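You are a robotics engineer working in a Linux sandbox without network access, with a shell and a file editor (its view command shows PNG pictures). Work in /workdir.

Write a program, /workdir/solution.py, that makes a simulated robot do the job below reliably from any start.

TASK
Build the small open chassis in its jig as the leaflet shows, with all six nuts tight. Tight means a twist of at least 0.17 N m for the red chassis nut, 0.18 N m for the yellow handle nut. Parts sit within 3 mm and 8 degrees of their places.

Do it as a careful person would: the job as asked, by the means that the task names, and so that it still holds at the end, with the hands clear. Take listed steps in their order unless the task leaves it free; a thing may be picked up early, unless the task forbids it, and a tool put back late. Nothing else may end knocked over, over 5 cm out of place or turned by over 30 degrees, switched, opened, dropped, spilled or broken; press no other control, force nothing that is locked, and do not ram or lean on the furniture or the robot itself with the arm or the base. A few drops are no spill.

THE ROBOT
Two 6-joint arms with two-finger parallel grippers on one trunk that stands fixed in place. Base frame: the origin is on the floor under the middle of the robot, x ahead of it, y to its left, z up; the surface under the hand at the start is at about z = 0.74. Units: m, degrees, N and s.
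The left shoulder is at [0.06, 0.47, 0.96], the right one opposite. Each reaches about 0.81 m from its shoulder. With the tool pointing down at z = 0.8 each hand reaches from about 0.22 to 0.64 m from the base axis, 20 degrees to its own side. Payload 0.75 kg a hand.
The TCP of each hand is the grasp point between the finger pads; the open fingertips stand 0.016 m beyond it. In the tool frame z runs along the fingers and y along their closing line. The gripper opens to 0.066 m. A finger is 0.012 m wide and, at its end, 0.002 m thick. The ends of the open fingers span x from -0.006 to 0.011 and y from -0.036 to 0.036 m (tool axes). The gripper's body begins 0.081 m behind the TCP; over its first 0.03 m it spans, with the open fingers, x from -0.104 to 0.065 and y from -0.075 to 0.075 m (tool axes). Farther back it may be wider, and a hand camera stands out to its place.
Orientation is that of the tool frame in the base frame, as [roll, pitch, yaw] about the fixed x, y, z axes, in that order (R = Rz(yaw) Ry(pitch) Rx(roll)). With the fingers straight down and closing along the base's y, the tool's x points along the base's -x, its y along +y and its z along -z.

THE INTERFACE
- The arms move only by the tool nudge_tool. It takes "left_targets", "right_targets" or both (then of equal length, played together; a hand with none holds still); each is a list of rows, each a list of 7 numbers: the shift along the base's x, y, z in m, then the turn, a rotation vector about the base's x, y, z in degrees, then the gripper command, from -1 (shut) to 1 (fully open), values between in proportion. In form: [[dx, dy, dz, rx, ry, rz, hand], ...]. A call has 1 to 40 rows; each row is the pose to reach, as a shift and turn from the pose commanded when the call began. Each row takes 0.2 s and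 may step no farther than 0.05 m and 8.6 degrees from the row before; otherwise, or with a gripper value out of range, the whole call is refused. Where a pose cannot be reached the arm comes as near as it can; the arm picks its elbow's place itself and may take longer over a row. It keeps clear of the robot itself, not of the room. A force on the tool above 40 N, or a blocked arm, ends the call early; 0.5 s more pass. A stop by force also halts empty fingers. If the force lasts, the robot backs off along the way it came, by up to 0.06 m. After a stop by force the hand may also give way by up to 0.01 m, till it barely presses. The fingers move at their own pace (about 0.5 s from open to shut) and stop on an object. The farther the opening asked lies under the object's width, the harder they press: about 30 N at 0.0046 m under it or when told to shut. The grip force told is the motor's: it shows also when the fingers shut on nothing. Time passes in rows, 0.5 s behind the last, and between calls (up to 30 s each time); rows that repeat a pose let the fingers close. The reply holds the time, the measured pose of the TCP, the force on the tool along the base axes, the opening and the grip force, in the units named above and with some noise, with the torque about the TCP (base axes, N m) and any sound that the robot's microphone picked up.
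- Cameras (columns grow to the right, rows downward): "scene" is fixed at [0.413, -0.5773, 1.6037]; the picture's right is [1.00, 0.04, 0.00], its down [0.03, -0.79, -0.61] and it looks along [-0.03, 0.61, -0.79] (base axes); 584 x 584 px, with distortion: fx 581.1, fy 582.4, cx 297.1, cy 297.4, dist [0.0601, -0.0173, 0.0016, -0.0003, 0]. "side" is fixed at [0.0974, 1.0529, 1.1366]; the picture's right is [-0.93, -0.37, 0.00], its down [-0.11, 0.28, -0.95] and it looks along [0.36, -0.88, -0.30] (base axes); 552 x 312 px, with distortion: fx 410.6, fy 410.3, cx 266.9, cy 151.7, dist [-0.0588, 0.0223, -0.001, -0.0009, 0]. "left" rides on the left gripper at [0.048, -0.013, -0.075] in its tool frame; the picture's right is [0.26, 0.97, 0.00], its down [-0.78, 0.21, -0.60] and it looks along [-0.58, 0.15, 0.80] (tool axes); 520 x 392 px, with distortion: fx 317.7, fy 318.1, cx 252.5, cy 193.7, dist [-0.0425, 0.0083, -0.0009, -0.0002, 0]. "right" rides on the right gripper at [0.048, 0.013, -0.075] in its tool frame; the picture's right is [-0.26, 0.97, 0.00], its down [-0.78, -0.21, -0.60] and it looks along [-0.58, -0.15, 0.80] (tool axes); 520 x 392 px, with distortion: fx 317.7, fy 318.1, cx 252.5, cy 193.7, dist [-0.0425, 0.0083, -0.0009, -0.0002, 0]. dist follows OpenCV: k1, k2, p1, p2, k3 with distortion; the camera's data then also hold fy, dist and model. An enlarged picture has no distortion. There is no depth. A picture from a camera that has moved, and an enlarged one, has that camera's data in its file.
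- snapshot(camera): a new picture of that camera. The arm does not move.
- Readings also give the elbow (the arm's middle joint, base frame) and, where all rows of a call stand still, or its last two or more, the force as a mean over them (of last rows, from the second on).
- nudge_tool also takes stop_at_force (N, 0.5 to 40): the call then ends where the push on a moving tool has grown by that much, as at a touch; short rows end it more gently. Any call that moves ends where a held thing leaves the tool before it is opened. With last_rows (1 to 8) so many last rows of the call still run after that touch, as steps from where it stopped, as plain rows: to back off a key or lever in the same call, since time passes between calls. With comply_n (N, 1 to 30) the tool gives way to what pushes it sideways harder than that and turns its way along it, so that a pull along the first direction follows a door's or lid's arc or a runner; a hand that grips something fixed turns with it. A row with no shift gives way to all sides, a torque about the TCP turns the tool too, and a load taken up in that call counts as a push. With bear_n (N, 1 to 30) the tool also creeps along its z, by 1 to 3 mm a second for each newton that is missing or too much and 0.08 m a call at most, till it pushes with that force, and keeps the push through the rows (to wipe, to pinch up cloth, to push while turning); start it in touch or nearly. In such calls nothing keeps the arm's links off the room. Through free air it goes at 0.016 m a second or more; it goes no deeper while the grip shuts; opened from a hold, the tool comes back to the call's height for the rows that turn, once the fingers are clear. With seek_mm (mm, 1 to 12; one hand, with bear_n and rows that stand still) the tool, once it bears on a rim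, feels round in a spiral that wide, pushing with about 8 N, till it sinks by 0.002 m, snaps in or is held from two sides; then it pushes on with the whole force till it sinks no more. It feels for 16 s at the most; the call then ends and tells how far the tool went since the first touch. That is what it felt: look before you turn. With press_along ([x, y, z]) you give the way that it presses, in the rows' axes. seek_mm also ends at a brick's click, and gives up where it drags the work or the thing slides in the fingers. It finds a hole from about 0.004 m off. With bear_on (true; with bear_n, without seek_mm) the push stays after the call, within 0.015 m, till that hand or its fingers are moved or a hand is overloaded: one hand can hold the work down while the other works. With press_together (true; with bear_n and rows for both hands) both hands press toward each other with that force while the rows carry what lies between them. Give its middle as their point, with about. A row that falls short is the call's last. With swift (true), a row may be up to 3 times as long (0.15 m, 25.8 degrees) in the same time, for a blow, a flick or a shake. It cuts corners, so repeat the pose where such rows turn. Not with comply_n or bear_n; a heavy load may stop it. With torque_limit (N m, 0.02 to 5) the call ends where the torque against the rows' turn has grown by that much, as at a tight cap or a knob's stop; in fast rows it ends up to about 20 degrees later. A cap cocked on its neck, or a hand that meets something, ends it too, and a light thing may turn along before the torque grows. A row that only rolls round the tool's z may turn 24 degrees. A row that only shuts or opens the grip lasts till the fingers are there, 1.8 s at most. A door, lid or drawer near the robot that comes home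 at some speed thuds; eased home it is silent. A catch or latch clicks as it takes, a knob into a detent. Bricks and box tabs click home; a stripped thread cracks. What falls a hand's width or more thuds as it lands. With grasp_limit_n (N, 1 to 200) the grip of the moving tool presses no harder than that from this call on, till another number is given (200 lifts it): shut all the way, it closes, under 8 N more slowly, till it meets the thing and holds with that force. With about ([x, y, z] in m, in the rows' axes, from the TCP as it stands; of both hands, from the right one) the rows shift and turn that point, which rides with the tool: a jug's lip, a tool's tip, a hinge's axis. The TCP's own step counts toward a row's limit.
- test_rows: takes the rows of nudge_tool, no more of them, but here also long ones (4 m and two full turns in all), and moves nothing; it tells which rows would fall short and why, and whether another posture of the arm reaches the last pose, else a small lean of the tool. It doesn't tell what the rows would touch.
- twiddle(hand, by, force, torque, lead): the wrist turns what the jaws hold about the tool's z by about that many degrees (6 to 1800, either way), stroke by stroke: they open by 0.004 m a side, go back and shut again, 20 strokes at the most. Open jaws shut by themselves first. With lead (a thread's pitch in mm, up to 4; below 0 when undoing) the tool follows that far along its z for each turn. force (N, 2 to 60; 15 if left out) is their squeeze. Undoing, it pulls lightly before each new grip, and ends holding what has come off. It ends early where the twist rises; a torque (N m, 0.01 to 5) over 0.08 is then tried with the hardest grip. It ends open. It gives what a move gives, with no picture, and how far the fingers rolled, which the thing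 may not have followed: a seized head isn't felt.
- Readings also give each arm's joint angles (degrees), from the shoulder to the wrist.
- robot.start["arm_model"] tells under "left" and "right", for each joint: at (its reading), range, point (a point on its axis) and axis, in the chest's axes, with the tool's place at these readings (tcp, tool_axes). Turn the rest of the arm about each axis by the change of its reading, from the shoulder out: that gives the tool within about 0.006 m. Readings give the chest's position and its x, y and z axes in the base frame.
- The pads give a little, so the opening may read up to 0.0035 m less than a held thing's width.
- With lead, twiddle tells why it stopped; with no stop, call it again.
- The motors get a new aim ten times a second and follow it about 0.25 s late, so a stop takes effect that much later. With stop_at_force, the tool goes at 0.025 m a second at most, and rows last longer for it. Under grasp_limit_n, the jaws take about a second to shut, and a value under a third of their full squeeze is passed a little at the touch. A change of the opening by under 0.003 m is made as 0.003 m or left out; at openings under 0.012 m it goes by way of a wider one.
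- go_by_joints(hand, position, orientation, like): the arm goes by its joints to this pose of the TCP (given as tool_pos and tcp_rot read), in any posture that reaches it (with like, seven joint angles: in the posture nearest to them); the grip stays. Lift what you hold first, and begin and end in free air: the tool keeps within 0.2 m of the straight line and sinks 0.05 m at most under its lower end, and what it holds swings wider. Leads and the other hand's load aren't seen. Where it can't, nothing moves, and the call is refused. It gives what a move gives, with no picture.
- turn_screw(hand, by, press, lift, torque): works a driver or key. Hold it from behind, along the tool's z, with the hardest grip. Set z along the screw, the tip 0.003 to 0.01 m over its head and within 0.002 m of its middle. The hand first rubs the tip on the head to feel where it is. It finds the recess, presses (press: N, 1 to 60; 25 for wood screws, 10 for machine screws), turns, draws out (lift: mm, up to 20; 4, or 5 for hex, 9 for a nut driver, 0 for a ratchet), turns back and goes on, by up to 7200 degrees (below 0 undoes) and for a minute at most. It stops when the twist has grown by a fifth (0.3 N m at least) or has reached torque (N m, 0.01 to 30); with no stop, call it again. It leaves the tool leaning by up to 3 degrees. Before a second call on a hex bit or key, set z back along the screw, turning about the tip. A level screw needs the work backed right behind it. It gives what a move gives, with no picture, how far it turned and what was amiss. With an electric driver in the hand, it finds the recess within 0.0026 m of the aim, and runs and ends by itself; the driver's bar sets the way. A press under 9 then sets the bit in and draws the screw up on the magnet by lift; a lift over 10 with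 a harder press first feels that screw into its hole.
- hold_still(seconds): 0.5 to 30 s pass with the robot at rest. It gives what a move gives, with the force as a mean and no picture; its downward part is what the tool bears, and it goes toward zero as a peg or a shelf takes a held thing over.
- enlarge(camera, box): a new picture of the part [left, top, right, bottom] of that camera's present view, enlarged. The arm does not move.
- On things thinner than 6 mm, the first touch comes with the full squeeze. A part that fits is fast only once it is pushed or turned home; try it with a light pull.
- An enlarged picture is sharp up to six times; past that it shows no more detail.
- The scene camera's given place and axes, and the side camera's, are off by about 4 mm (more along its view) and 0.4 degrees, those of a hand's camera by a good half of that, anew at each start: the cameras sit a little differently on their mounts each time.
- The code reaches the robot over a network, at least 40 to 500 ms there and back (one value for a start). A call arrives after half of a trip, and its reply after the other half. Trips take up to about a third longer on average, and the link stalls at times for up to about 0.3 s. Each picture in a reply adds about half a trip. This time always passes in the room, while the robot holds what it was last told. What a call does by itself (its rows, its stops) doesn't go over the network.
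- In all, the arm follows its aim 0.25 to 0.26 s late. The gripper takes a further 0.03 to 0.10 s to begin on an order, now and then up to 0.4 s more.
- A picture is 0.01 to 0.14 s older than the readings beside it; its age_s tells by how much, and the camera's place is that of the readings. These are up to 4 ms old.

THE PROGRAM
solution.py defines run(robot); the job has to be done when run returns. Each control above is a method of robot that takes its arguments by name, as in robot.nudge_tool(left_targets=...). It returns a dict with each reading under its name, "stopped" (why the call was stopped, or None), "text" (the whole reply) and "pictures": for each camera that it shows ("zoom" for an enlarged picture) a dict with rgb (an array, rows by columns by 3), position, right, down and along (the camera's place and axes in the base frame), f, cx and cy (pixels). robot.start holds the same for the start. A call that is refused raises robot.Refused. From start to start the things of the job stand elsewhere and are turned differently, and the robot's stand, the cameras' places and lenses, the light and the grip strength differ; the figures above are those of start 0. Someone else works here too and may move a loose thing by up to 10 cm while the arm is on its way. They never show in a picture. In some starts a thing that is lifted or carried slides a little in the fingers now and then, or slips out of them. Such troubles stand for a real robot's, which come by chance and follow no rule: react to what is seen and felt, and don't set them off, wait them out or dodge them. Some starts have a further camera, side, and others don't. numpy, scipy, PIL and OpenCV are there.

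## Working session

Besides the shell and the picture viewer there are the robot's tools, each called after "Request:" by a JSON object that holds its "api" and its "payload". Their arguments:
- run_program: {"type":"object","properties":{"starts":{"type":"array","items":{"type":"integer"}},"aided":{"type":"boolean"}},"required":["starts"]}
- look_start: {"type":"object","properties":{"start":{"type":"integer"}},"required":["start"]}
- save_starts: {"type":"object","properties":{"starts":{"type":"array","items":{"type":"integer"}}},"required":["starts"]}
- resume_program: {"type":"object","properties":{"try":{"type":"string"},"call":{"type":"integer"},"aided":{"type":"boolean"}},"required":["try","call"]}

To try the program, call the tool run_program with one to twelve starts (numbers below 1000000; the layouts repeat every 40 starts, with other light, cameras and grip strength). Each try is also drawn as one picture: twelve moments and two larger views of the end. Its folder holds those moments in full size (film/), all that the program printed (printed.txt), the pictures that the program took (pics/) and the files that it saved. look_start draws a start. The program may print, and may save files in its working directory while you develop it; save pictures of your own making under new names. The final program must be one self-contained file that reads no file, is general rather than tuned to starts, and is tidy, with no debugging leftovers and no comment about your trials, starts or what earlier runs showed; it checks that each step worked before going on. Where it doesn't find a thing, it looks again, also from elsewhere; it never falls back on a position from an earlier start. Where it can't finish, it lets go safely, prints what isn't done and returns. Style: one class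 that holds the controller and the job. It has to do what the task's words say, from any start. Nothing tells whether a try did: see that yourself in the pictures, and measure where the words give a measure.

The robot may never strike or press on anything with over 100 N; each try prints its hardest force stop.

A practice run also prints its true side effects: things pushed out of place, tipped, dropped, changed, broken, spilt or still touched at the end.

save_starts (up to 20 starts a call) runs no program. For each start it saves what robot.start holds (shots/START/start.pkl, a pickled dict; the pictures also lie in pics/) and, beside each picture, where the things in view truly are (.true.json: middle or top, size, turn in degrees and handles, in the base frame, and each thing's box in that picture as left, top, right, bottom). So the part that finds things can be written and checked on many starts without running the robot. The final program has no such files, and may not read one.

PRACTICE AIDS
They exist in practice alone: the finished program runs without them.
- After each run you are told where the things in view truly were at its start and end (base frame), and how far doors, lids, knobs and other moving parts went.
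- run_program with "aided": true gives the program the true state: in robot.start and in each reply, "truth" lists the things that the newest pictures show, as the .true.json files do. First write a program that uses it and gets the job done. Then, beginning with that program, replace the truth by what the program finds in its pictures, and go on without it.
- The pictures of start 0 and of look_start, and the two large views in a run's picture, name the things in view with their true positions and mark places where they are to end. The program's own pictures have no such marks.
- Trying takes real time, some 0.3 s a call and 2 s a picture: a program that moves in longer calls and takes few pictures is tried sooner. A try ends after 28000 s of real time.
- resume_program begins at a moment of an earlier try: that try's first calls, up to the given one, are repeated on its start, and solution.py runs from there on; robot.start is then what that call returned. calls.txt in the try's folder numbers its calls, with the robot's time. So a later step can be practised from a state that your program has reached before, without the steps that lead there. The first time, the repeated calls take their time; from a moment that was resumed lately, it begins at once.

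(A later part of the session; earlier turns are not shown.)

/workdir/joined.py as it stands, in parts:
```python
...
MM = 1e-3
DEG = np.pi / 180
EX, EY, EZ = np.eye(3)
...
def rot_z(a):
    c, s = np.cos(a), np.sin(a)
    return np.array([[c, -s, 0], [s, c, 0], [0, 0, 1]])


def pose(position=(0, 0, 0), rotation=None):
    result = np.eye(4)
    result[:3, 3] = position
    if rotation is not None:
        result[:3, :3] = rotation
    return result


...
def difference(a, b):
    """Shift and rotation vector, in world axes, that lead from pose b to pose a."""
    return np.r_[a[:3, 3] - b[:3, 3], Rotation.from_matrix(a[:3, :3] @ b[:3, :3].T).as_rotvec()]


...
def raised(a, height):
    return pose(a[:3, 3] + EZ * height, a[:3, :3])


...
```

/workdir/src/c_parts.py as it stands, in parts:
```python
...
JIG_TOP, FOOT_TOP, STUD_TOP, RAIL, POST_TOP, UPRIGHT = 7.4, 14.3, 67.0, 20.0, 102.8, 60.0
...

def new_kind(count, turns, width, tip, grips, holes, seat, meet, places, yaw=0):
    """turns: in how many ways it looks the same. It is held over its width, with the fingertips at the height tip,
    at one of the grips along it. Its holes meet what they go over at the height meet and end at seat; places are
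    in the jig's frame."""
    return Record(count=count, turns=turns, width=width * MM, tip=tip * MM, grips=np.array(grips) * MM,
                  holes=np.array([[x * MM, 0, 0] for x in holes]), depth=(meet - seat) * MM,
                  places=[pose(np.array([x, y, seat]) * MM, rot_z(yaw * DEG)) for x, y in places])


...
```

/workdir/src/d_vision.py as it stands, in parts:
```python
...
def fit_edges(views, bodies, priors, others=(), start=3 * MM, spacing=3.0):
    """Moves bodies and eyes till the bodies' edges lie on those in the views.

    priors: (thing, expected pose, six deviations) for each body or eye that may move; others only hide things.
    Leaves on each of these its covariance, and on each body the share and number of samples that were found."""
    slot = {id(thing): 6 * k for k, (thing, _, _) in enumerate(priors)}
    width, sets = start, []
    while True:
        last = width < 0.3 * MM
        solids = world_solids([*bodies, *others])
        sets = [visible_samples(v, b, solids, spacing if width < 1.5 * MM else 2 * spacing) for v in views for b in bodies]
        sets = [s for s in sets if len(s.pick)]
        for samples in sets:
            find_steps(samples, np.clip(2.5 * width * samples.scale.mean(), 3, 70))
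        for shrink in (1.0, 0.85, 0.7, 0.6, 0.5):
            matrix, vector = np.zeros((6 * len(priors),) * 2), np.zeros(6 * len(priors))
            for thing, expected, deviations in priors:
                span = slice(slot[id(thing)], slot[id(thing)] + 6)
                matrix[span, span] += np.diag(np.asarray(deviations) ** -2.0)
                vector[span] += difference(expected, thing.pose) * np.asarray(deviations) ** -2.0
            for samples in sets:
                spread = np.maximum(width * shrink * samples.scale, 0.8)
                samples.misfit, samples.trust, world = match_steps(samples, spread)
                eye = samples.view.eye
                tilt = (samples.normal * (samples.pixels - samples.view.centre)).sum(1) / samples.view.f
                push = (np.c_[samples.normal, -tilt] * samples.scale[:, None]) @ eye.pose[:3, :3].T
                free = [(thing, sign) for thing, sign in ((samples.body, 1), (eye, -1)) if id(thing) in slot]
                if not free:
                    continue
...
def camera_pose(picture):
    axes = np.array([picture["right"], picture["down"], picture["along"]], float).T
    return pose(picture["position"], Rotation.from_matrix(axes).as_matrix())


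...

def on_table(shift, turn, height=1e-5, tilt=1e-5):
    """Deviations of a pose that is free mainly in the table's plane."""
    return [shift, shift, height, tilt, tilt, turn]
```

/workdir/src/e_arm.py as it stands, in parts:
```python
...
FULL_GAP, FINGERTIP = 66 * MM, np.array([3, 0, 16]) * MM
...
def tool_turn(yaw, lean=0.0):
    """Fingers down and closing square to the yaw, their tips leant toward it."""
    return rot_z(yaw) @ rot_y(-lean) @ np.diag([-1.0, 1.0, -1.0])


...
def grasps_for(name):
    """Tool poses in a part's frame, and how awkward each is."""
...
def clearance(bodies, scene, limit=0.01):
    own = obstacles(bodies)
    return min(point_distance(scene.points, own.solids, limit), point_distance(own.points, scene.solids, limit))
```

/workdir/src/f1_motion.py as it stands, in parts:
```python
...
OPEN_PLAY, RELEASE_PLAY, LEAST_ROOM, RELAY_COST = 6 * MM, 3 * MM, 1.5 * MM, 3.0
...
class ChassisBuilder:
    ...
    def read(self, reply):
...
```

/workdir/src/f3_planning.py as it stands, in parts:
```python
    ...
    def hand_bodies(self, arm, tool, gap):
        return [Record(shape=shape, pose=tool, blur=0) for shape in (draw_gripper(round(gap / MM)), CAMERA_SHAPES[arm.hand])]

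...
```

```bash
cd /workdir && cat src/e_arm.py src/f1_motion.py
```

```text
# ---------------------------------------------------------------- the arms (shoulder at the origin, six joints)

UPPER_ARM, KINK, FOREARM, WRIST = np.hypot(0.3, 0.06), np.arctan2(0.3, 0.06), 0.3, 0.2
TOOL_AXES = rot_y(90 * DEG)
LOWEST = np.array([-170, -95, 16, -150, 12, -168]) * DEG
HIGHEST = np.array([170, 69, 170, 150, 121, 168]) * DEG
FULL_GAP, FINGERTIP = 66 * MM, np.array([3, 0, 16]) * MM


def links(q):
    """Frames of the upper arm, the forearm and the tool; the first two run along their x."""
    upper = rot_z(q[0]) @ rot_y(q[1] - KINK)
    fore = rot_z(q[0]) @ rot_y(q[1] + q[2] - 90 * DEG)
    hand = fore @ rot_x(q[3]) @ rot_y(q[4]) @ rot_x(q[5])
    elbow = upper[:, 0] * UPPER_ARM
    return pose(rotation=upper), pose(elbow, fore), pose(elbow + fore[:, 0] * FOREARM + hand[:, 0] * WRIST, hand @ TOOL_AXES)


def forward(q):
    return links(q)[2]


def joints_for(tool):
    """Joint angles for one tool pose or a stack of them; too far off, the arm is stretched toward it."""
    wrist = tool[..., :3, 3] - WRIST * tool[..., :3, 2]
    swing, span = np.arctan2(wrist[..., 1], wrist[..., 0]), norm(wrist)
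    rise = np.arcsin(wrist[..., 2] / span)
    rise = rise + np.arccos(np.clip((UPPER_ARM ** 2 + span ** 2 - FOREARM ** 2) / (2 * UPPER_ARM * span), -1, 1))
    bend = np.pi - np.arccos(np.clip((UPPER_ARM ** 2 + FOREARM ** 2 - span ** 2) / (2 * UPPER_ARM * FOREARM), -1, 1))
    fore = Rotation.from_euler("ZY", np.stack([swing, bend - rise], -1).reshape(-1, 2)).as_matrix()
    m = np.swapaxes(fore.reshape(tool[..., :3, :3].shape), -1, -2) @ tool[..., :3, :3] @ TOOL_AXES.T
    return np.stack([swing, KINK - rise, bend + 90 * DEG - KINK, np.arctan2(m[..., 1, 0], -m[..., 2, 0]),
                     np.arccos(np.clip(m[..., 0, 0], -1, 1)), np.arctan2(m[..., 0, 1], m[..., 0, 2])], -1)


def leeway(q):
    """How far the joints stay from their limits."""
    return np.minimum(q - LOWEST, HIGHEST - q).min(-1)


def joint_axes(q):
    """A point on each joint's axis, the axes, and the tool's pose."""
    upper, fore, tool = links(q)
    wrist = tool[:3, 3] - WRIST * tool[:3, 2]
    points = np.array([0 * EZ, 0 * EZ, fore[:3, 3], wrist, wrist, wrist])
    pitch = fore[:3, :3] @ rot_x(q[3])[:, 1]
    return points, np.array([EZ, upper[:3, 1], upper[:3, 1], fore[:3, 0], pitch, tool[:3, 2]]), tool


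def jacobian(q):
    points, axes, tool = joint_axes(q)
    return np.hstack([np.cross(axes, tool[:3, 3] - points), axes]).T


def loads(q):
    """The turning load of the arm's own weight on each joint, as weight times lever in rough units."""
    points, axes, tool = joint_axes(q)
    masses = ((points[2], 0.45, 2), (points[3], 1.0, 3), (apply(tool, [-0.02, 0, -0.11]), 1.2, 6))
    return sum(weight * (np.cross(spot - points, -EZ) * axes).sum(1) * (np.arange(6) < count) for spot, weight, count in masses)


SAG = np.array([0, 1.0, 0.75, 5.0, 2.0, 5.0]) * DEG
FRICTION = np.array([0.12, 0.25, 0.28, 0.15, 0.2, 0.23]) * DEG
LOAD_FRICTION = np.array([0, 0.5, 0.45, 0.1, 0.5, 0.2])


def trailing(q, way):
    """By how much the soft joints come to rest beside their aim after moving the given way."""
    sag = SAG * loads(q)
    return sag - way * (FRICTION + LOAD_FRICTION * np.abs(sag))


def tool_turn(yaw, lean=0.0):
    """Fingers down and closing square to the yaw, their tips leant toward it."""
    return rot_z(yaw) @ rot_y(-lean) @ np.diag([-1.0, 1.0, -1.0])


@functools.lru_cache(maxsize=None)
def draw_gripper(gap):
    """The gripper in its tool frame, at a gap in mm."""
    shape = new_shape()
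    for k in (-1, 1):
        def section(x0, x1, y0, y1, z):
            return (x0, x1, *sorted((k * (gap / 2 + y0), k * (gap / 2 + y1))), z)
        add_wedge(shape, section(-2, 8, 0.08, 1.7, 16), section(-18.6, 17.1, 4.7, 22.1, -30))
        add_wedge(shape, section(-18.6, 17.1, 4.7, 22.1, -30), section(-30, 26, 6, 26, -52), edges=False)
        add_wedge(shape, section(-30, 26, 6, 26, -52), section(-30, 26, 0, 26, -74), edges=False)
    add_solid(shape, rectangle(-25, 25, -77, 77), -100, -76)
    add_solid(shape, rectangle(-112, -25, -30, 30), -140, -90)
    add_solid(shape, rectangle(-35, 35, -40, 40), -215, -100)
    return finish(shape, 15 * MM)


def draw_camera(side):
    shape = new_shape()
    add_solid(shape, rectangle(25, 65, side * 12 - 15, side * 12 + 15), -100, -69)
    return finish(shape, 15 * MM)


def draw_link(length, radius):
    shape = new_shape()
    add_solid(shape, ring(0, 0, radius, 8), -0.5 * radius, length / MM + 0.5 * radius, pose(rotation=TOOL_AXES))
    return finish(shape, 30 * MM)


CAMERA_SHAPES = dict(left=draw_camera(-1), right=draw_camera(1))
LINK_SHAPES = draw_link(UPPER_ARM, 60), draw_link(FOREARM, 50)


def paced(length, step):
    """Distances along a way, at most a step apart, that start and end gently."""
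    count = max(2, int(np.ceil(1.4 * length / step)))
    speeds = np.minimum(1.0, np.minimum(np.arange(1, count + 1) / 2, (np.arange(count, 0, -1) / 3.5) ** 1.5))
    return np.cumsum(speeds) / speeds.sum() * length


@functools.lru_cache(maxsize=None)
def grasps_for(name):
    """Tool poses in a part's frame, and how awkward each is."""
    kind, poses, costs = KINDS[name], [], []
    for x, lean in itertools.product(kind.grips, np.arange(-40, 56, 5) * DEG):
        turn = tool_turn(0, lean)
        poses.append(pose(np.array([x, 0, kind.tip + 5 * MM * abs(np.sin(lean))]) - turn @ FINGERTIP, turn))
        costs.append((lean / (28 * DEG)) ** 2 * (1 if lean >= 0 else 3) + (x / (45 * MM)) ** 2)
    return np.array(poses), np.array(costs)


def strain(q):
    """How awkward postures are; infinite for those that cannot be taken."""
    cost = (np.maximum(50 * DEG - q[..., 2], 0) / (20 * DEG)) ** 2 + (np.maximum(6 * DEG - leeway(q), 0) / (4 * DEG)) ** 2
    return np.where(leeway(q) < 0, np.inf, cost + 0.1 * q[..., 5] ** 2)


# ---------------------------------------------------------------- keeping clear

def obstacles(bodies):
    return Record(points=np.vstack([apply(body.pose, body.shape.cloud) for body in bodies]), solids=world_solids(bodies))


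def point_distance(points, solids, limit):
    """About how near the points come to the solids, up to a limit."""
    planes, middles, reaches = solids
    points = points[((points > (middles - reaches[:, None]).min(0) - limit) &
                     (points < (middles + reaches[:, None]).max(0) + limit)).all(1)]
    squares = (points ** 2).sum(1)[:, None] - 2 * points @ middles.T + (middles ** 2).sum(1)
    point, solid = np.nonzero(squares < (reaches + limit) ** 2)
    outside = np.einsum("nkj,nj->nk", planes[solid, :, :3], points[point]) - planes[solid, :, 3]
    return outside.max(1).min(initial=limit)


def clearance(bodies, scene, limit=0.01):
    own = obstacles(bodies)
    return min(point_distance(scene.points, own.solids, limit), point_distance(own.points, scene.solids, limit))


# ---------------------------------------------------------------- the job

TABLE = 0.74
OPEN_PLAY, RELEASE_PLAY, LEAST_ROOM, RELAY_COST = 6 * MM, 3 * MM, 1.5 * MM, 3.0
ERROR_SIZES = np.r_[[0.05] * 6, [8 * MM] * 3, [0.4 * DEG] * 3, [0.5 * DEG] * 3, [3 * DEG] * 3]
PARKED = dict(left=np.array([60, -35, 125, 0, 80, 0]) * DEG, right=np.array([-60, -35, 125, 0, 80, 0]) * DEG)


class ChassisBuilder:
    """Holds what is known of arms, cameras and parts, and does the leaflet's steps with it."""

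    def __init__(self, robot):
        self.robot = robot
        self.lenses = {name: Record(f=picture["f"], centre=np.array([picture["cx"], picture["cy"]]), rgb=picture["rgb"])
                       for name, picture in robot.start["pictures"].items()}
        self.eyes = {name: Record(pose=camera_pose(picture), deviations=np.r_[[5 * MM] * 3, [0.45 * DEG] * 3])
                     for name, picture in robot.start["pictures"].items() if name not in HANDS}
        self.arms = {hand: self.new_arm(hand, robot.start) for hand in HANDS}
        self.jig, self.leaflet, self.parts, self.grasp_costs = None, None, [], {}
        self.read(robot.start)

    @staticmethod
    def new_arm(hand, start):
        model = start["arm_model"][hand]
        chest = pose(start["chest position"], np.array(start["chest axes"]).T)
        tool = chest @ pose(model["tcp"], Rotation.from_matrix(np.array(model["tool_axes"]).T).as_matrix())
        shoulder = pose(apply(chest, model["point"][1]))
        signs = np.array([-1, 1, 1, -1, 1, -1]) if model["axis"][0][2] < 0 else np.ones(6)
        mount = inverse(tool) @ camera_pose(start["pictures"][hand])
        return Record(hand=hand, shoulder=shoulder, base=shoulder, signs=signs, given_mount=mount, mount=mount,
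                      errors=np.zeros(len(ERROR_SIZES)), sightings=[], aim=None, way=np.ones(6), extra=np.zeros((6, 2)),
                      grip=1.0, held=None, grasp=None)

    # ------------------------------------------------------------ readings and where the tools truly are

    def call(self, name, **arguments):
        reply = getattr(self.robot, name)(**arguments)
        self.read(reply)
        return reply

    def read(self, reply):
        for hand, arm in self.arms.items():
            turn = Rotation.from_euler("xyz", reply[hand + "_tcp_rot"], degrees=True).as_matrix()
            told = inverse(arm.shoulder) @ pose(reply[hand + "_tool_pos"], turn)
            q = np.delete(reply[hand + "_joint angles"], 2) * DEG * arm.signs
            weights = np.r_[[DEG / MM] * 3, [1] * 3]
            arm.q = q + np.linalg.lstsq(np.vstack([jacobian(q) * weights[:, None], np.eye(6)]),
                                        np.r_[difference(told, forward(q)) * weights, np.zeros(6)], rcond=None)[0]
            arm.gap, arm.squeeze = reply[hand + "_finger_gap"], reply[hand + "_finger_force"]
            arm.force, arm.torque = np.array(reply[hand + "_force"]), np.array(reply[hand + "_wrist_torque"])
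            self.update_tool(arm)

    def update_tool(self, arm):
        arm.tool = self.tool_at(arm, arm.q)
        if arm.held:
            arm.held.pose = arm.tool @ arm.grasp

    @staticmethod
    def bent(errors, q):
        """The true joint angles behind their readings: each is set off, and gives under the arm's weight."""
        return q + errors[:6] + errors[12:] * loads(q)

    def tool_at(self, arm, q):
        return arm.base @ forward(self.bent(arm.errors, q))

    def joints_to(self, arm, tool):
        """The joint readings at which the tool truly has this pose."""
        true = joints_for(inverse(arm.base) @ tool)
        q = true - arm.errors[:6]
        return q - arm.errors[12:] * loads(q)

    def learn_sighting(self, arm, eye):
        """Refits the arm's errors with one more measured pose of its camera."""
        blur = np.diag(np.r_[[0.6 * MM] * 3, [0.1 * DEG] * 3] ** 2)
        arm.sightings.append((eye.q, eye.pose, np.linalg.inv(eye.covariance + blur)))
        for _ in range(3):
            matrix, vector = np.diag(ERROR_SIZES ** -2.0), -arm.errors * ERROR_SIZES ** -2.0
            for q, seen, weight in arm.sightings:
                points, axes, tool = joint_axes(self.bent(arm.errors, q))
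                camera = arm.base @ tool @ arm.mount
                points, axes = apply(arm.base, points), axes @ arm.base[:3, :3].T
                turns = np.hstack([np.cross(axes, camera[:3, 3] - points), axes]).T
                tips = np.hstack([np.cross(np.eye(3), camera[:3, 3] - points[0]), np.eye(3)]).T
                slopes = np.hstack([turns, np.eye(6)[:, :3], tips, turns * loads(q)])
                miss = difference(seen, camera)
                trust = 1 / (1 + miss @ weight @ miss / 30) if len(arm.sightings) > 3 else 1.0
                matrix += trust * slopes.T @ weight @ slopes
                vector += trust * slopes.T @ weight @ miss
            arm.errors = arm.errors + np.linalg.solve(matrix, vector)
            arm.base = moved(arm.shoulder, arm.errors[6:12])
        self.update_tool(arm)

    # ------------------------------------------------------------ moving

    @staticmethod
    def resting_aim(arm):
        return arm.q - trailing(arm.q, 0) - arm.extra.mean(1)

    def take_aim(self, arm):
        """Rows count from the commanded pose, which a move by joints to where the arm stands makes known."""
        aim = self.resting_aim(arm)
        tool = arm.shoulder @ forward(aim)
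        self.call("go_by_joints", hand=arm.hand, position=tool[:3, 3].tolist(),
                  orientation=Rotation.from_matrix(tool[:3, :3]).as_euler("xyz", degrees=True).tolist(),
                  like=np.insert(aim * arm.signs / DEG, 2, 0).tolist())
        arm.aim, arm.sure = aim, True

    def aims_for(self, arm, path):
        """Motor aims that drag the joints along a path in spite of their sag and friction, and rest those that stay."""
        aims, aim, reached, way = [], arm.aim, arm.q, arm.way
        still = np.abs(np.array(path) - arm.q).max(0) < 0.035 * DEG
        for q in path:
            moving = np.abs(q - reached) > np.where((q - reached) * way > 0, 0.015, 0.035) * DEG
            way = np.where(moving, np.sign(q - reached), way)
            reached = np.where(moving, q, reached)
            dragged = q - trailing(q, way) - arm.extra[np.arange(6), (way > 0) * 1]
            aim = np.where(still, self.resting_aim(arm), np.where(moving, dragged, aim))
            aims.append(aim)
        arm.way = way
        return aims

    def follow(self, arm, path, grips=None, learn=0.0, **options):
        """Plays a path of joint readings, a row each; tells whether it ran to its end."""
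        grips = np.broadcast_to(arm.grip if grips is None else grips, len(path))
        began = arm.q
        steps, before = [], arm.aim
        for aim, grip in zip(self.aims_for(arm, path), grips):
            size = difference(forward(aim), forward(before))
            count = int(max(norm(size[:3]) / 0.045, norm(size[3:]) / (7.8 * DEG)) / (3 if options.get("swift") else 1)) + 1
            steps += [(before + (aim - before) * k / count, float(grip)) for k in range(1, count + 1)]
            before = aim
        for first in range(0, len(steps), 40):
            shifts = [difference(forward(aim), forward(arm.aim)) for aim, _ in steps[first:first + 40]]
            rows = [[*shift[:3].tolist(), *(shift[3:] / DEG).tolist(), grip] for shift, (_, grip) in zip(shifts, steps[first:])]
            reply = self.call("nudge_tool", **{arm.hand + "_targets": rows}, **options)
            arm.aim, arm.grip = steps[first + len(rows) - 1]
            if reply["stopped"]:
                arm.aim, arm.sure = self.resting_aim(arm), False
                return False
        arm.extra[np.arange(6), (arm.way > 0) * 1] += learn * (arm.q - path[-1]) * (np.abs(arm.q - began) > DEG)
        return True

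    def line(self, arm, tools, step, start=None):
        """Joint readings along straight legs through tool poses, in steps that ease off at the end."""
        tools = [arm.tool if start is None else start, *tools]
        lengths = [max(norm(d[:3]), 0.3 * norm(d[3:]), 1e-6) for d in map(difference, tools[1:], tools)]
        ends, path = np.r_[0, np.cumsum(lengths)], []
        for distance in paced(ends[-1], step):
            leg = min(np.searchsorted(ends, distance), len(lengths)) - 1
            path.append(self.joints_to(arm, between(tools[leg], tools[leg + 1], (distance - ends[leg]) / lengths[leg])))
        return path

    def sweep(self, arm, postures, step=0.045):
        """Joint readings along straight legs in joint space."""
        postures = np.array([arm.q, *postures])
        lengths = np.maximum(norm(np.diff(postures, axis=0) * [0.55, 0.5, 0.4, 0.3, 0.35, 0.33]), 1e-6)
        ends = np.r_[0, np.cumsum(lengths)]
        distances = paced(ends[-1], step)
        return list(np.array([np.interp(distances, ends, column) for column in postures.T]).T)

    def move(self, arm, *tools, step=0.02, **options):
        return self.follow(arm, self.line(arm, tools, step), **options)

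    def land(self, arm, tool, gain=0.5, back=7 * MM):
        """Comes down onto a pose with every joint dragging the way it will go on, and learns from the miss.
        The base joint is left where it is if that is right."""
        q = self.joints_to(arm, tool)
        down = q - self.joints_to(arm, raised(tool, back))
        run_up = np.where(down < 0, -1, 1) * np.maximum(np.abs(down), 0.4 * DEG)
        down[0], run_up[0] = 0, 0
        if abs(q[0] - arm.q[0]) < 0.035 * DEG:
            q[0] = arm.q[0]
        began = arm.q
        done = self.follow(arm, [q - run_up] * 2 + [q - down * share for share in (0.75, 0.5, 0.25, 0, 0)])
        if done:
            miss = (arm.q - q) * np.r_[q[0] != began[0], [1] * 5]
            arm.extra[np.arange(6), (arm.way > 0) * 1] += gain * miss
        return done

    def set_gap(self, arm, gap, rows=3, **options):
        """Moves only the fingers."""
        grip = float(np.clip(2 * gap / FULL_GAP - 1, -1, 1))
        self.call("nudge_tool", **{arm.hand + "_targets": [[0, 0, 0, 0, 0, 0, grip]] * rows}, **options)
        arm.grip = grip

    def pause(self, seconds=0.5):
        self.call("hold_still", seconds=seconds)
```

```bash
cd /workdir && cat src/f2_seeing.py src/f3_planning.py p1.py devtools.py dev.py expbase.py build.py exp4.py
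```

```text
    # ------------------------------------------------------------ seeing

    def other(self, arm):
        return self.arms[HANDS[arm.hand == "left"]]

    def arm_bodies(self, arm, q=None, gap=None):
        """The gripper, its camera, the upper arm and the forearm."""
        upper, fore, tool = (arm.base @ frame for frame in links(self.bent(arm.errors, arm.q if q is None else q)))
        shapes = draw_gripper(round((arm.gap if gap is None else gap) / MM)), CAMERA_SHAPES[arm.hand], *LINK_SHAPES
        return [Record(shape=shape, pose=frame, blur=2 * MM) for shape, frame in zip(shapes, (tool, tool, upper, fore))]

    def screens(self):
        """The robot, as far as it can hide things."""
        return [body for arm in self.arms.values() for body in self.arm_bodies(arm)]

    def eye_of(self, camera):
        if camera in self.eyes:
            return self.eyes[camera]
        arm = self.arms[camera]
        return Record(pose=arm.tool @ arm.mount, q=arm.q, deviations=np.r_[[1.5 * MM] * 3, [0.25 * DEG] * 3])

    def window(self, camera, eye, points, margin):
        """The box of a camera's picture that holds the points with a margin round them, or None."""
        lens = self.lenses[camera]
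        size = np.array(lens.rgb.shape[1::-1])
        pixels, depth = project(Record(eye=eye, f=lens.f, centre=lens.centre), points)
        room = (margin * lens.f / depth)[:, None]
        low, high = np.maximum((pixels - room).min(0), 0), np.minimum((pixels + room).max(0), size)
        if (high - low).min() < 8:
            return None
        span = np.ceil(size * np.clip(((high - low) / size).max(), 1 / 6, 1))
        corner = np.clip((low + high - span) / 2, 0, size - span).round()
        return [int(v) for v in (*corner, *(corner + span))]

    def look(self, camera, points=None, margin=0.01, eye=None):
        """A new view from a camera, enlarged to the points if there are any."""
        eye = eye or self.eye_of(camera)
        whole = [0, 0, *self.lenses[camera].rgb.shape[1::-1]]
        box = whole if points is None else self.window(camera, eye, np.reshape(points, (-1, 3)), margin) or whole
        picture = next(iter(self.robot.enlarge(camera=camera, box=box)["pictures"].values()))
        if camera in self.arms:
            arm = self.arms[camera]
            tool = inverse(arm.shoulder) @ camera_pose(picture) @ inverse(arm.given_mount)
            arm.q = arm.q + np.linalg.lstsq(np.vstack([jacobian(arm.q), 0.02 * np.eye(6)]),
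                                            np.r_[difference(tool, forward(arm.q)), np.zeros(6)], rcond=None)[0]
            self.update_tool(arm)
            eye.pose, eye.q = arm.tool @ arm.mount, arm.q
        return make_view(picture, eye)

    def find_jig(self):
        """Finds the wooden plate in the scene camera; its pose then is the frame that all else is measured in."""
        eye = self.eyes["scene"]
        xs, ys = np.arange(0.2, 0.8, 0.004), np.arange(-0.45, 0.55, 0.004)
        image, valid = plan_view(self.look("scene"), TABLE + JIG_TOP * MM, xs, ys)
        wood = (paint_match(WOOD, image) * valid).astype(np.float32)
        score = cv2.boxFilter(wood, -1, (61, 43)) * 2.4 - cv2.boxFilter(wood, -1, (73, 55)) * 1.6
        i, j = np.unravel_index(score.argmax(), score.shape)
        guess = pose([xs[i], ys[j], TABLE])
        view = self.look("scene", box_corners(new_body("jig", guess)), 0.03)
        tries = [new_body("jig", guess @ pose(rotation=rot_z(yaw * DEG))) for yaw in (0, -8, 8)]
        for jig in tries:
            fit_edges([view], [jig], [(jig, jig.pose, on_table(0.02, 0.2))], start=8 * MM)
        self.jig = max(tries, key=lambda jig: jig.match)

    def calibrate_mount(self, arm):
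        """Finds how the hand's camera truly sits, from the fingers' edges."""
        eye = Record(pose=arm.mount)
        view = self.look(arm.hand)
        view.eye = eye
        fingers = Record(shape=draw_gripper(round(arm.gap / MM, 1)), pose=np.eye(4))
        fit_edges([view], [fingers], [(eye, arm.given_mount, [1.7 * MM] * 3 + [0.15 * DEG] * 3)], start=4 * MM)
        if fingers.match > 0.3:
            arm.mount = eye.pose
        return fingers.match

    def viewing_tool(self, arm, spot, distance, yaw, lean):
        """The tool pose whose camera sees a spot from a distance, a little above the middle of its picture."""
        turn = tool_turn(yaw, lean)
        return pose(spot - turn @ apply(arm.mount, unit(np.array([0, -0.12, 1])) * distance), turn)

    def sight_jig(self, arm, doubt):
        """Measures the hand's camera against the jig and learns the arm's errors from it."""
        view = self.look(arm.hand, box_corners(self.jig), doubt + 0.01)
        eye, expected = view.eye, view.eye.pose
        if doubt > 0.01:
            aim_roughly(view, self.jig, doubt)
        fit_edges([view], [self.jig], [(eye, expected, [0.02] * 3 + [0.1] * 3)], self.screens(), start=6 * MM)
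        if eye.match > 0.42:
            self.learn_sighting(arm, eye)
        return eye.match

    # ------------------------------------------------------------ planning

    def furniture(self):
        return [new_body("bench", self.jig.pose), self.jig, self.leaflet]

    def standing(self, *left_out):
        """The parts that stand on the table or in the jig."""
        left_out = [*left_out, *(arm.held for arm in self.arms.values())]
        return [part for part in self.parts if not any(part is other for other in left_out)]

    def hand_bodies(self, arm, tool, gap):
        return [Record(shape=shape, pose=tool, blur=0) for shape in (draw_gripper(round(gap / MM)), CAMERA_SHAPES[arm.hand])]

    def moving_bodies(self, arm, q):
        """The arm with what it holds."""
        bodies = self.arm_bodies(arm, q)
        return bodies + ([new_body(arm.held.kind, bodies[0].pose @ arm.grasp)] if arm.held else [])

    def rough_joints(self, arm, tools):
        return joints_for(inverse(arm.base) @ tools) - arm.errors[:6]

    def grip_costs(self, arm, name, where, rise):
        """For each grasp and each like way of turning a part there: the tool's pose and the strain to reach it."""
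        turns = np.array([pose(rotation=rot_z(2 * np.pi * k / KINDS[name].turns)) for k in range(KINDS[name].turns)])
        tools = where @ turns @ grasps_for(name)[0][:, None]
        above = tools.copy()
        above[..., 2, 3] += rise
        q, q_above = self.rough_joints(arm, tools), self.rough_joints(arm, above)
        costs = np.maximum(strain(q), strain(q_above))
        return tools, np.where(np.abs(q - q_above).max(-1) < 60 * DEG, costs, np.inf)

    def new_stop(self, name, where, rise, play, scene, **facts):
        """A spot where a part is taken or left, with the open fingers' play on each side."""
        return Record(name=name, where=where, rise=rise, gap=KINDS[name].width + 2 * play, scene=scene, known={},
                      reach={hand: self.grip_costs(arm, name, where, rise) for hand, arm in self.arms.items()}, **facts)

    def best_turn(self, stop, hand, grasp):
        """The cost and the tool pose of the best way to use a grasp at a stop, crowding counted in."""
        if (hand, grasp) not in stop.known:
            best, (tools, costs) = (np.inf, None), stop.reach[hand]
            for turn in np.argsort(costs[grasp]):
                if costs[grasp, turn] >= best[0]:
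                    break
                tool, room = tools[grasp, turn], 8 * MM
                for height in (0, 10 * MM, 25 * MM, 50 * MM):
                    if room > LEAST_ROOM:
                        room = clearance(self.hand_bodies(self.arms[hand], raised(tool, height), stop.gap), stop.scene, room)
                cost = costs[grasp, turn] + 0.4 * (8 * MM / room - 1) ** 1.5 if room > LEAST_ROOM else np.inf
                best = min(best, (cost, tool), key=lambda option: option[0])
            stop.known[hand, grasp] = best
        return stop.known[hand, grasp]

    def grasp_cost(self, name, hand, grasp):
        """How awkward a grasp is; infinite if the part itself is in the gripper's way."""
        if (name, hand, grasp) not in self.grasp_costs:
            poses, costs = grasps_for(name)
            hands = self.hand_bodies(self.arms[hand], poses[grasp], KINDS[name].width + 8 * MM)
            room = clearance(hands, obstacles([new_body(name, np.eye(4))]))
            self.grasp_costs[name, hand, grasp] = costs[grasp] if room > 3.5 * MM else np.inf
        return self.grasp_costs[name, hand, grasp]

    def best_carry(self, sources, targets, bound=np.inf):
        """The cheapest way for one hand to take a part from a source to a target, or None."""
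        name, options, best = sources[0].name, [], None
        for source, target, hand in itertools.product(sources, targets, HANDS):
            least = grasps_for(name)[1] + source.reach[hand][1].min(1) + target.reach[hand][1].min(1) + source.cost + target.cost
            options += [(least[grasp], source, target, hand, grasp) for grasp in np.nonzero(least < bound)[0]]
        for least, source, target, hand, grasp in sorted(options, key=lambda option: option[0]):
            if least >= bound:
                break
            cost = self.grasp_cost(name, hand, grasp) + source.cost + target.cost
            for stop in (source, target):
                cost += self.best_turn(stop, hand, grasp)[0] if cost < bound else 0
            if cost < bound:
                bound = cost
                best = Record(cost=cost, arm=self.arms[hand], grasp=grasps_for(name)[0][grasp], source=source, target=target,
                              take=source.known[hand, grasp][1], leave=target.known[hand, grasp][1])
        return best

    def source_for(self, part):
        return self.new_stop(part.kind, part.pose, 0.1, OPEN_PLAY, obstacles(self.furniture() + self.standing(part)),
                             part=part, cost=0.0)

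    def target_for(self, name, place, scene):
        return self.new_stop(name, self.jig.pose @ place, KINDS[name].depth + 0.03, RELEASE_PLAY, scene, place=place, cost=0.0)

    def free_spots(self, part, scene):
        """Stops on the table, clear of everything, where a part can be put down to be taken anew."""
        kind, spots = KINDS[part.kind], []
        around = obstacles([self.jig, self.leaflet] + self.standing(part))
        yaws = np.arange(0, 360 / kind.turns, 22.5) * DEG
        for x, y, yaw in itertools.product(np.arange(-0.19, 0.1, 0.03), np.arange(-0.42, 0.43, 0.03), yaws):
            body = new_body(part.kind, self.jig.pose @ pose([x, y, 0], rot_z(yaw)))
            corners = apply(inverse(self.jig.pose), box_corners(body))
            if corners[:, 0].min() > -0.21 and np.abs(corners[:, 1]).max() < 0.51:
                spots.append((body.pose[0, 3] + 1.5 * abs(body.pose[1, 3]), body))
        stops = []
        for _, body in sorted(spots, key=lambda spot: spot[0]):
            room = clearance([body], around, 25 * MM)
            if room > 10 * MM and len(stops) < 40:
                stops.append(self.new_stop(part.kind, body.pose, 0.1, OPEN_PLAY, scene, place=None,
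                                           cost=0.5 * (25 * MM / room - 1)))
        return stops

    def plan(self, parts, places):
        """The next carry for like parts: into a place, or onto the table where a better grasp can be had."""
        sources = [self.source_for(part) for part in parts]
        scene = obstacles(self.furniture() + self.standing())
        targets = [self.target_for(parts[0].kind, place, scene) for place in places]
        best = self.best_carry(sources, targets)
        bound = best.cost if best else np.inf
        for source in sources if bound > RELAY_COST else []:
            for spot in self.free_spots(source.part, source.scene):
                second = self.best_carry([spot], targets, bound - RELAY_COST)
                first = second and self.best_carry([source], [spot], bound - RELAY_COST - second.cost)
                if first:
                    best, bound = first, first.cost + second.cost + RELAY_COST
                    first.then = second
        return best

from dev import *
JP=pickle.load(open('jigs.pkl','rb'))
def world(n):
    r=pickle.load(open(f'shots/{n}/start.pkl','rb')); s=ChassisBuilder(Record(start=r))
    s.jig=new_body('jig',JP[n]); s.leaflet=new_body('leaflet',JP[n]@pose([.12,0,0])); T={}
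    for f in glob.glob(f'shots/{n}/pics/*.true.json'):
        for t in json.load(open(f))['things']: T[tuple(t['centre'])]=t
    s.parts=true_bodies(T.values()); return s
def desc(c):
    lean=np.arctan2(c.grasp[0,2],-c.grasp[2,2])/DEG; x=apply(c.grasp,FINGERTIP)[0]*1e3
    return f'{c.arm.hand[0]}{c.cost:.1f}/l{lean:.0f}/x{x:.0f}'
if __name__=='__main__':
  for n in map(int,sys.argv[1:]):
    s=world(n); out=[]; t0=time.time()
    for name,kind in KINDS.items():
        out.append('| '+name)
        for place in kind.places:
            loose=[p for p in s.parts if p.kind==name and p.place is None]
            if not loose: p=new_body(name,s.jig.pose@place); p.place=place; s.parts.append(p); continue
            c=s.plan(loose,[place])
            if c is None: out.append('NONE'); p=loose[0]
            else: p=c.source.part; out.append(desc(c)+('>'+desc(c.then) if c.target.place is None else ''))
            p.pose=s.jig.pose@place; p.place=place
    print(n,(JP[n][:2,3]*1e3).round(),round(time.time()-t0),' '.join(out),flush=True)
import pickle,glob,sys,time,json,os
sys.path.insert(0,'/workdir')
from util import tile, plot
np.set_printoptions(precision=2,suppress=True,linewidth=200)
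U6=np.array([1e3]*3+[1/DEG]*3)
def undist(p):
    if p.get('dist') is None: return p
    K=np.array([[p['f'],0,p['cx']],[0,p['fy'],p['cy']],[0,0,1]]); K2=K.copy(); K2[1,1]=p['f']
    q=dict(p); q['rgb']=cv2.undistort(p['rgb'],K,np.array(p['dist']),None,K2); q['dist']=None; return q
def overlay(view,sets,k=1):
    im=cv2.resize(view.rgb,None,fx=k,fy=k,interpolation=cv2.INTER_CUBIC)
    for s in sets:
        if s.view is not view: continue
        px=(project(view,apply(s.body.pose,s.local))[0]+0.5)*k-0.5
        for p,t in zip(px,getattr(s,'trust',np.ones(len(px)))):
            cv2.circle(im,(int(round(p[0]*16)),int(round(p[1]*16))),10,(0,255,0) if t>0.4 else (255,0,255),-1,cv2.LINE_AA,4)
    return im
NAMES={'chassis foot':'foot','long black rail':'long','black cross rail':'cross','silver upright':'upright','blue board carrier':'carrier','orange carrying handle':'handle','red chassis nut':'red','yellow handle nut':'yellow'}
def true_bodies(things):
    return [new_body(NAMES[t['name']],pose([*t['centre'][:2],0.74],rot_z(t['yaw']*DEG))) for t in things if t['name'] in NAMES]
_logf=[None]
def log(*a):
    if _logf[0] is None: _logf[0]=open('log.txt','w')
    print(*a,file=_logf[0],flush=True)
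import pickle,glob,sys,time
sys.path.insert(0,'/workdir')
exec(compile(''.join(open(f).read() for f in sorted(glob.glob('/workdir/src/*.py'))),'/workdir/joined.py','exec'))
open('/workdir/joined.py','w').write(''.join(open(f).read() for f in sorted(glob.glob('/workdir/src/*.py'))))
exec(open('/workdir/devtools.py').read())
class X(ChassisBuilder):
    def call(s,name,**a):
        r=super().call(name,**a); s.reply=r
        if r['stopped']: log('STOPPED',r['stopped'])
        return r
    def setup(s,hands=HANDS):
        for a in s.arms.values():
            s.take_aim(a); log('mount',s.calibrate_mount(a),difference(a.mount,a.given_mount)*U6)
        for a in s.arms.values(): s.follow(a,s.sweep(a,[PARKED[a.hand]]),learn=0.3); log(a.tool[:3,3],(a.q-PARKED[a.hand])/DEG)
        s.find_jig(); log('jig',s.jig.pose[:3,3]*1e3,yaw_of(s.jig.pose)/DEG,s.jig.match)
        J=s.jig.pose[:3,3]
        for a in [s.arms[h] for h in hands]:
            az=np.arctan2(*(J-a.base[:3,3])[1::-1])
            for k,(d,yaw,lean) in enumerate(((0.36,0,10),(0.3,45,10),(0.3,-45,10),(0.25,0,-10),(0.33,0,35),(0.4,-20,-10),(0.28,20,25))):
                q=s.joints_to(a,s.viewing_tool(a,J,d,az+yaw*DEG,lean*DEG))
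                if leeway(q)<0: log('skip',k); continue
                s.follow(a,s.sweep(a,[q]),learn=0.3); e=(a.q-q)/DEG; E=a.tool@a.mount; n=len(a.sightings)
                m=s.sight_jig(a,0.04 if n<2 else 0.008)
                log(a.hand,k,a.tool[:3,3],e,round(m,2),difference(a.sightings[-1][1],E)*U6)
            log(a.errors[:6]/DEG,a.errors[6:12]*U6,a.errors[12:]/DEG,a.extra.T/DEG)
            s.follow(a,s.sweep(a,[PARKED[a.hand]]),learn=0.3)
    def raw(s,a,tools,**k):
        rows=[[*d[:3].tolist(),*(d[3:]/DEG).tolist(),a.grip] for d in (difference(t,forward(a.aim)) for t in tools)]
        r=s.call('nudge_tool',**{a.hand+'_targets':rows},**k); a.aim=joints_for(tools[-1]); return r
    def seen_tool(s,a):
        v=s.look(a.hand,box_corners(s.jig),0.005); fit_edges([v],[s.jig],[(v.eye,v.eye.pose,[.01]*3+[.03]*3)],s.screens(),start=3*MM)
        return v.eye.pose@inverse(a.mount)
#!/usr/bin/env python3
"""build.py [extra files]: joins src/*.py and the extras into solution.py"""
import glob,sys
parts=[open(f).read() for f in sorted(glob.glob('/workdir/src/*.py'))]
out=sys.argv[1:] and sys.argv[1].startswith('-o') and sys.argv.pop(1)[2:] or 'solution.py'
parts+=['\n\n'+open(f).read() for f in sys.argv[1:]]
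open('/workdir/'+out,'w').write(''.join(parts))
def run(robot):
    s=X(robot); a=s.arms['left']; rng=np.random.default_rng(0); data=[]
    s.take_aim(a); az=-40*DEG; rad,tan=rot_z(az)[:,0],rot_z(az)[:,1]
    T=pose([0.42,0.17,0.92],tool_turn(az,10*DEG)); s.follow(a,s.sweep(a,[s.joints_to(a,T)])); C=forward(a.q-trailing(a.q,0))
    at=lambda p,w=(0,0,0):moved(C,np.r_[p,w])
    def go(tag,ps):
        r=s.raw(a,[at(*p) if isinstance(p,tuple) else at(p) for p in ps]); data.append((tag,ps[-1],a.q,a.aim,r.get('left_mean force',r['left_force']),a.torque,rad,tan))
    s.raw(a,[forward(joints_for(C)+np.array([.6,1.5,1,1,1,1])*DEG*(-1)**(k//2)*(1-k/24)) for k in range(25)])
    O=np.zeros(3)
    if robot.start['left_tool_pos'][1]>0.3:
        for i in range(8): go('same',[O]*6)
        for v in list(range(1,12))+list(range(10,-12,-1))+list(range(-10,1)): go('rad',[rad*v*0.0001]*6)
        for v in list(range(1,12))+list(range(10,-12,-1))+list(range(-10,1)): go('up',[EZ*v*0.0004]*6)
    else:
        for i in range(20): go('flick',[EZ*0.004*(-1)**i]+[O]*6)
        for i in range(20): go('flickslow',[EZ*0.001*k for k in (4,4,3,2,1)]+[O]*6)
        for i in range(20): go('spin',[(O,EZ*2*DEG)]+[O]*6)
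        for i in range(20): go('tan',[tan*0.004]+[O]*6)
    pickle.dump(data,open('rec.pkl','wb'))
```

View /workdir/start0/pics/000_scene.png

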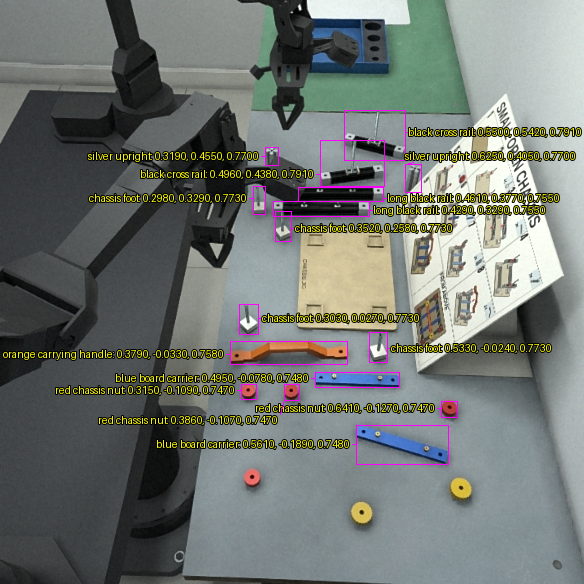

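```bash
cd /workdir && python3 - <<'EOF'
import re
def sub(path, old, new, count=1):
    s=open(path).read(); assert old in s, (path, old); open(path,'w').write(s.replace(old,new,count))

# priors as covariances
sub('src/d_vision.py','''    priors: (thing, expected pose, six deviations) for each''','''    priors: (thing, expected pose, its covariance) for each''')
sub('src/d_vision.py','''            for thing, expected, deviations in priors:
                span = slice(slot[id(thing)], slot[id(thing)] + 6)
                matrix[span, span] += np.diag(np.asarray(deviations) ** -2.0)
                vector[span] += difference(expected, thing.pose) * np.asarray(deviations) ** -2.0
''','''            for thing, expected, covariance in priors:
                span = slice(slot[id(thing)], slot[id(thing)] + 6)
                matrix[span, span] = np.linalg.inv(covariance)
                vector[span] = matrix[span, span] @ difference(expected, thing.pose)
''')
sub('src/d_vision.py','''def on_table(shift, turn, height=1e-5, tilt=1e-5):
    """Deviations of a pose that is free mainly in the table's plane."""
    return [shift, shift, height, tilt, tilt, turn]
''','''def on_table(shift, turn, height=1e-5, tilt=1e-5):
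    """The covariance of a pose that is free mainly in the table's plane."""
    return np.diag([shift, shift, height, tilt, tilt, turn]) ** 2


def in_space(shift, turn):
    return on_table(shift, turn, shift, turn)
''')
sub('src/f1_motion.py','''Record(pose=camera_pose(picture), deviations=np.r_[[5 * MM] * 3, [0.45 * DEG] * 3])''','''Record(pose=camera_pose(picture), doubt=in_space(5 * MM, 0.45 * DEG))''')
sub('src/f1_motion.py','''        blur = np.diag(np.r_[[0.6 * MM] * 3, [0.1 * DEG] * 3] ** 2)
        arm.sightings.append((eye.q, eye.pose, np.linalg.inv(eye.covariance + blur)))''','''        arm.sightings.append((eye.q, eye.pose, np.linalg.inv(eye.covariance + in_space(0.6 * MM, 0.1 * DEG))))''')
sub('src/f2_seeing.py','''q=arm.q, deviations=np.r_[[1.5 * MM] * 3, [0.25 * DEG] * 3])''','''q=arm.q, doubt=in_space(1.5 * MM, 0.25 * DEG))''')
sub('src/f2_seeing.py','''[1.7 * MM] * 3 + [0.15 * DEG] * 3''','''in_space(1.7 * MM, 0.15 * DEG)''')
sub('src/f2_seeing.py','''[0.02] * 3 + [0.1] * 3''','''in_space(0.02, 0.1)''')

s=open('src/c_parts.py').read()
i=s.index('def new_kind(')
s=s[:i]+'''def new_hold(width, tip, spots=(0,), yaws=(0,), cost=0.0):
    """A way to hold a part: over a width, with the fingertips at the height tip, at one of the spots along it."""
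    return Record(width=width * MM, tip=tip * MM, spots=np.array(spots) * MM, yaws=np.array(yaws) * DEG, cost=cost)


def new_kind(turns, holds, holes, pegs, seat, meet, places, yaw=0):
    """turns: in how many ways it looks the same. Its holes meet what they go over at the height meet and end at
    seat; its pegs take later parts; its places are in the jig's frame."""
    return Record(turns=turns, holds=holds, holes=np.outer(holes, EX) * MM, pegs=np.outer(pegs, EX) * MM,
                  depth=(meet - seat) * MM, places=[pose(np.array([x, y, seat]) * MM, rot_z(yaw * DEG)) for x, y in places])


CORNERS = [(60, 90), (60, -90), (-60, 90), (-60, -90)]
ENDS = [(0, 90), (0, -90)]
LONG_SEAT = JIG_TOP + FOOT_TOP
CROSS_SEAT, STUD_TIP, POST_TIP = LONG_SEAT + RAIL, JIG_TOP + STUD_TOP, LONG_SEAT + RAIL + POST_TOP
HANDLE_SEAT = CROSS_SEAT + RAIL + UPRIGHT
KINDS = dict(
    foot=new_kind(4, [new_hold(24, 7.5), new_hold(6, 25, yaws=range(0, 90, 15), cost=1.0)], [0], [0],
                  JIG_TOP, JIG_TOP + 5, CORNERS),
    long=new_kind(2, [new_hold(20, 6, range(-90, 91, 15))], [-90, 90], [-35, 35], LONG_SEAT, STUD_TIP, [(60, 0), (-60, 0)], 90),
    cross=new_kind(2, [new_hold(20, 6, range(-60, 61, 10))], [-60, 60], [0], CROSS_SEAT, STUD_TIP, ENDS),
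    red=new_kind(24, [new_hold(24, 5)], [0], [], CROSS_SEAT + RAIL, STUD_TIP, CORNERS),
    carrier=new_kind(2, [new_hold(18, 2.5, range(-60, 61, 10))], [-60, 60], [], CROSS_SEAT, LONG_SEAT + 29.7, [(0, 35), (0, -35)]),
    upright=new_kind(4, [new_hold(20, 44)], [0], [], CROSS_SEAT + RAIL, POST_TIP, ENDS),
    handle=new_kind(2, [new_hold(16, 24, range(-24, 25, 8))], [-90, 90], [], HANDLE_SEAT, POST_TIP, [(0, 0)], 90),
    yellow=new_kind(24, [new_hold(30, 5)], [0], [], HANDLE_SEAT + 10, POST_TIP, ENDS))


def like_turns(name):
    """The turns about its upright axis that leave a part looking the same."""
    return np.array([pose(rotation=rot_z(2 * np.pi * k / KINDS[name].turns)) for k in range(KINDS[name].turns)])


'''
open('src/c_parts.py','w').write(s)

sub('src/e_arm.py','''    """Tool poses in a part's frame, and how awkward each is."""
    kind, poses, costs = KINDS[name], [], []
    for x, lean in itertools.product(kind.grips, np.arange(-40, 56, 5) * DEG):
        turn = tool_turn(0, lean)
        poses.append(pose(np.array([x, 0, kind.tip + 5 * MM * abs(np.sin(lean))]) - turn @ FINGERTIP, turn))
        costs.append((lean / (28 * DEG)) ** 2 * (1 if lean >= 0 else 3) + (x / (45 * MM)) ** 2)
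    return np.array(poses), np.array(costs)
''','''    """Tool poses in a part's frame, the width that each spans, and how awkward it is."""
    poses, widths, costs = [], [], []
    for hold in KINDS[name].holds:
        for x, yaw, lean in itertools.product(hold.spots, hold.yaws, np.arange(-40, 56, 5) * DEG):
            turn = tool_turn(yaw, lean)
            poses.append(pose(np.array([x, 0, hold.tip + 5 * MM * abs(np.sin(lean))]) - turn @ FINGERTIP, turn))
            widths.append(hold.width)
            costs.append(hold.cost + (lean / (28 * DEG)) ** 2 * (1 if lean >= 0 else 3) + (x / (45 * MM)) ** 2)
    return Record(poses=np.array(poses), widths=np.array(widths), costs=np.array(costs))
''')
p='src/f3_planning.py'
sub(p,'''        turns = np.array([pose(rotation=rot_z(2 * np.pi * k / KINDS[name].turns)) for k in range(KINDS[name].turns)])
        tools = where @ turns @ grasps_for(name)[0][:, None]
''','''        tools = where @ like_turns(name) @ grasps_for(name).poses[:, None]
''')
sub(p,'''gap=KINDS[name].width + 2 * play, scene''','''play=play, scene''')
sub(p,'''                tool, room = tools[grasp, turn], 8 * MM
                for height in (0, 10 * MM, 25 * MM, 50 * MM):
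                    if room > LEAST_ROOM:
                        room = clearance(self.hand_bodies(self.arms[hand], raised(tool, height), stop.gap), stop.scene, room)
''','''                tool, gap = tools[grasp, turn], grasps_for(stop.name).widths[grasp] + 2 * stop.play
                room = clearance(self.hand_bodies(self.arms[hand], tool, gap), stop.scene, 8 * MM)
''')
sub(p,'''            poses, costs = grasps_for(name)
            hands = self.hand_bodies(self.arms[hand], poses[grasp], KINDS[name].width + 8 * MM)
''','''            grasps = grasps_for(name)
            hands = self.hand_bodies(self.arms[hand], grasps.poses[grasp], grasps.widths[grasp] + 8 * MM)
''')
sub(p,'= costs[grasp] if room','= grasps.costs[grasp] if room')
sub(p,'least = grasps_for(name)[1] +','least = grasps_for(name).costs +')
sub(p,'''grasp=grasps_for(name)[0][grasp], source=source, target=target,
''','''source=source, target=target,
                              grasp=grasps_for(name).poses[grasp], width=grasps_for(name).widths[grasp],
''')
EOF
sed -i 's/lean=np.arctan2(c.grasp\[0,2\],-c.grasp\[2,2\])\/DEG/lean=np.arctan2(-c.grasp[2,0]*-1,-c.grasp[2,2])\/DEG/; s/\/x{x:.0f}/\/x{x:.0f}\/w{c.width*1e3:.0f}/' p1.py
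timeout 500 python3 p1.py 0 12 13 15
```

```text
0 [475. 145.] 15 | foot l0.8/l0/x0/w24 l1.4/l-15/x0/w6 l0.9/l0/x0/w24 r1.8/l-25/x0/w6 | long l0.2/l-5/x0/w20 l0.1/l0/x0/w20 | cross l0.4/l-10/x-20/w20 l0.5/l-10/x-20/w20 | red l1.0/l-20/x0/w24 l1.3/l-25/x0/w24 r1.4/l-30/x0/w24>l0.3/l0/x0/w24 | carrier r2.2/l-10/x0/w18>l1.6/l-10/x-20/w18 r2.3/l-10/x0/w18>l1.6/l-10/x-20/w18 | upright l0.1/l0/x0/w20 l0.6/l-20/x0/w20 | handle l0.7/l-15/x-8/w16 | yellow
12 [528. 105.] 18 | foot l1.0/l-5/x0/w24 l2.6/l-35/x0/w6 r0.0/l0/x0/w24>l0.8/l0/x0/w24 r1.5/l-15/x0/w6 | long l1.9/l-25/x-30/w20 l0.6/l0/x30/w20 | cross l0.4/l-10/x-20/w20 l2.0/l-20/x-30/w20 | red r0.3/l0/x0/w24>l0.5/l-10/x0/w24 r3.5/l-40/x0/w24 r0.3/l0/x0/w24>l0.3/l0/x0/w24 | carrier r2.2/l0/x0/w18>l1.5/l-10/x-20/w18 NONE | upright l0.1/l-5/x0/w20 l2.6/l-40/x0/w20 | handle r0.4/l-10/x-16/w16>l0.7/l-20/x-8/w16 | yellow
13 [533.   1.] 18 | foot l1.8/l-20/x0/w6 l0.0/l0/x0/w24>r1.8/l-20/x0/w6 l0.9/l0/x0/w24 l3.2/l-35/x0/w6 | long l8.1/l-40/x-90/w20 l1.5/l-15/x-15/w20 | cross l0.5/l-10/x-20/w20 l0.5/l-10/x-20/w20>r0.5/l-10/x-20/w20 | red r0.3/l0/x0/w24>l1.4/l-25/x0/w24 r1.4/l-25/x0/w24 r2.5/l-35/x0/w24 | carrier r5.1/l-40/x-40/w18 r3.0/l-10/x-40/w18 | upright l0.9/l-25/x0/w20 l0.0/l0/x0/w20>r0.9/l-25/x0/w20 | handle r3.0/l-40/x-16/w16 | yellow
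15 [531.  -4.] 13 | foot l1.9/l-20/x0/w6 r1.7/l-20/x0/w6 l0.9/l0/x0/w24 l3.0/l-35/x0/w6 | long l7.7/l-40/x-90/w20 l0.8/l-15/x-15/w20 | cross l1.0/l-10/x-30/w20 l0.5/l-10/x-20/w20>r0.5/l-10/x-20/w20 | red r0.3/l0/x0/w24>l1.4/l-25/x0/w24 r1.9/l-25/x0/w24 r2.6/l-35/x0/w24 | carrier r4.2/l-35/x-40/w18 r2.2/l-20/x-10/w18 | upright l1.0/l-25/x0/w20 l0.1/l0/x0/w20>r0.8/l-20/x0/w20 | handle r2.9/l-35/x-24/w16 | yellow
```

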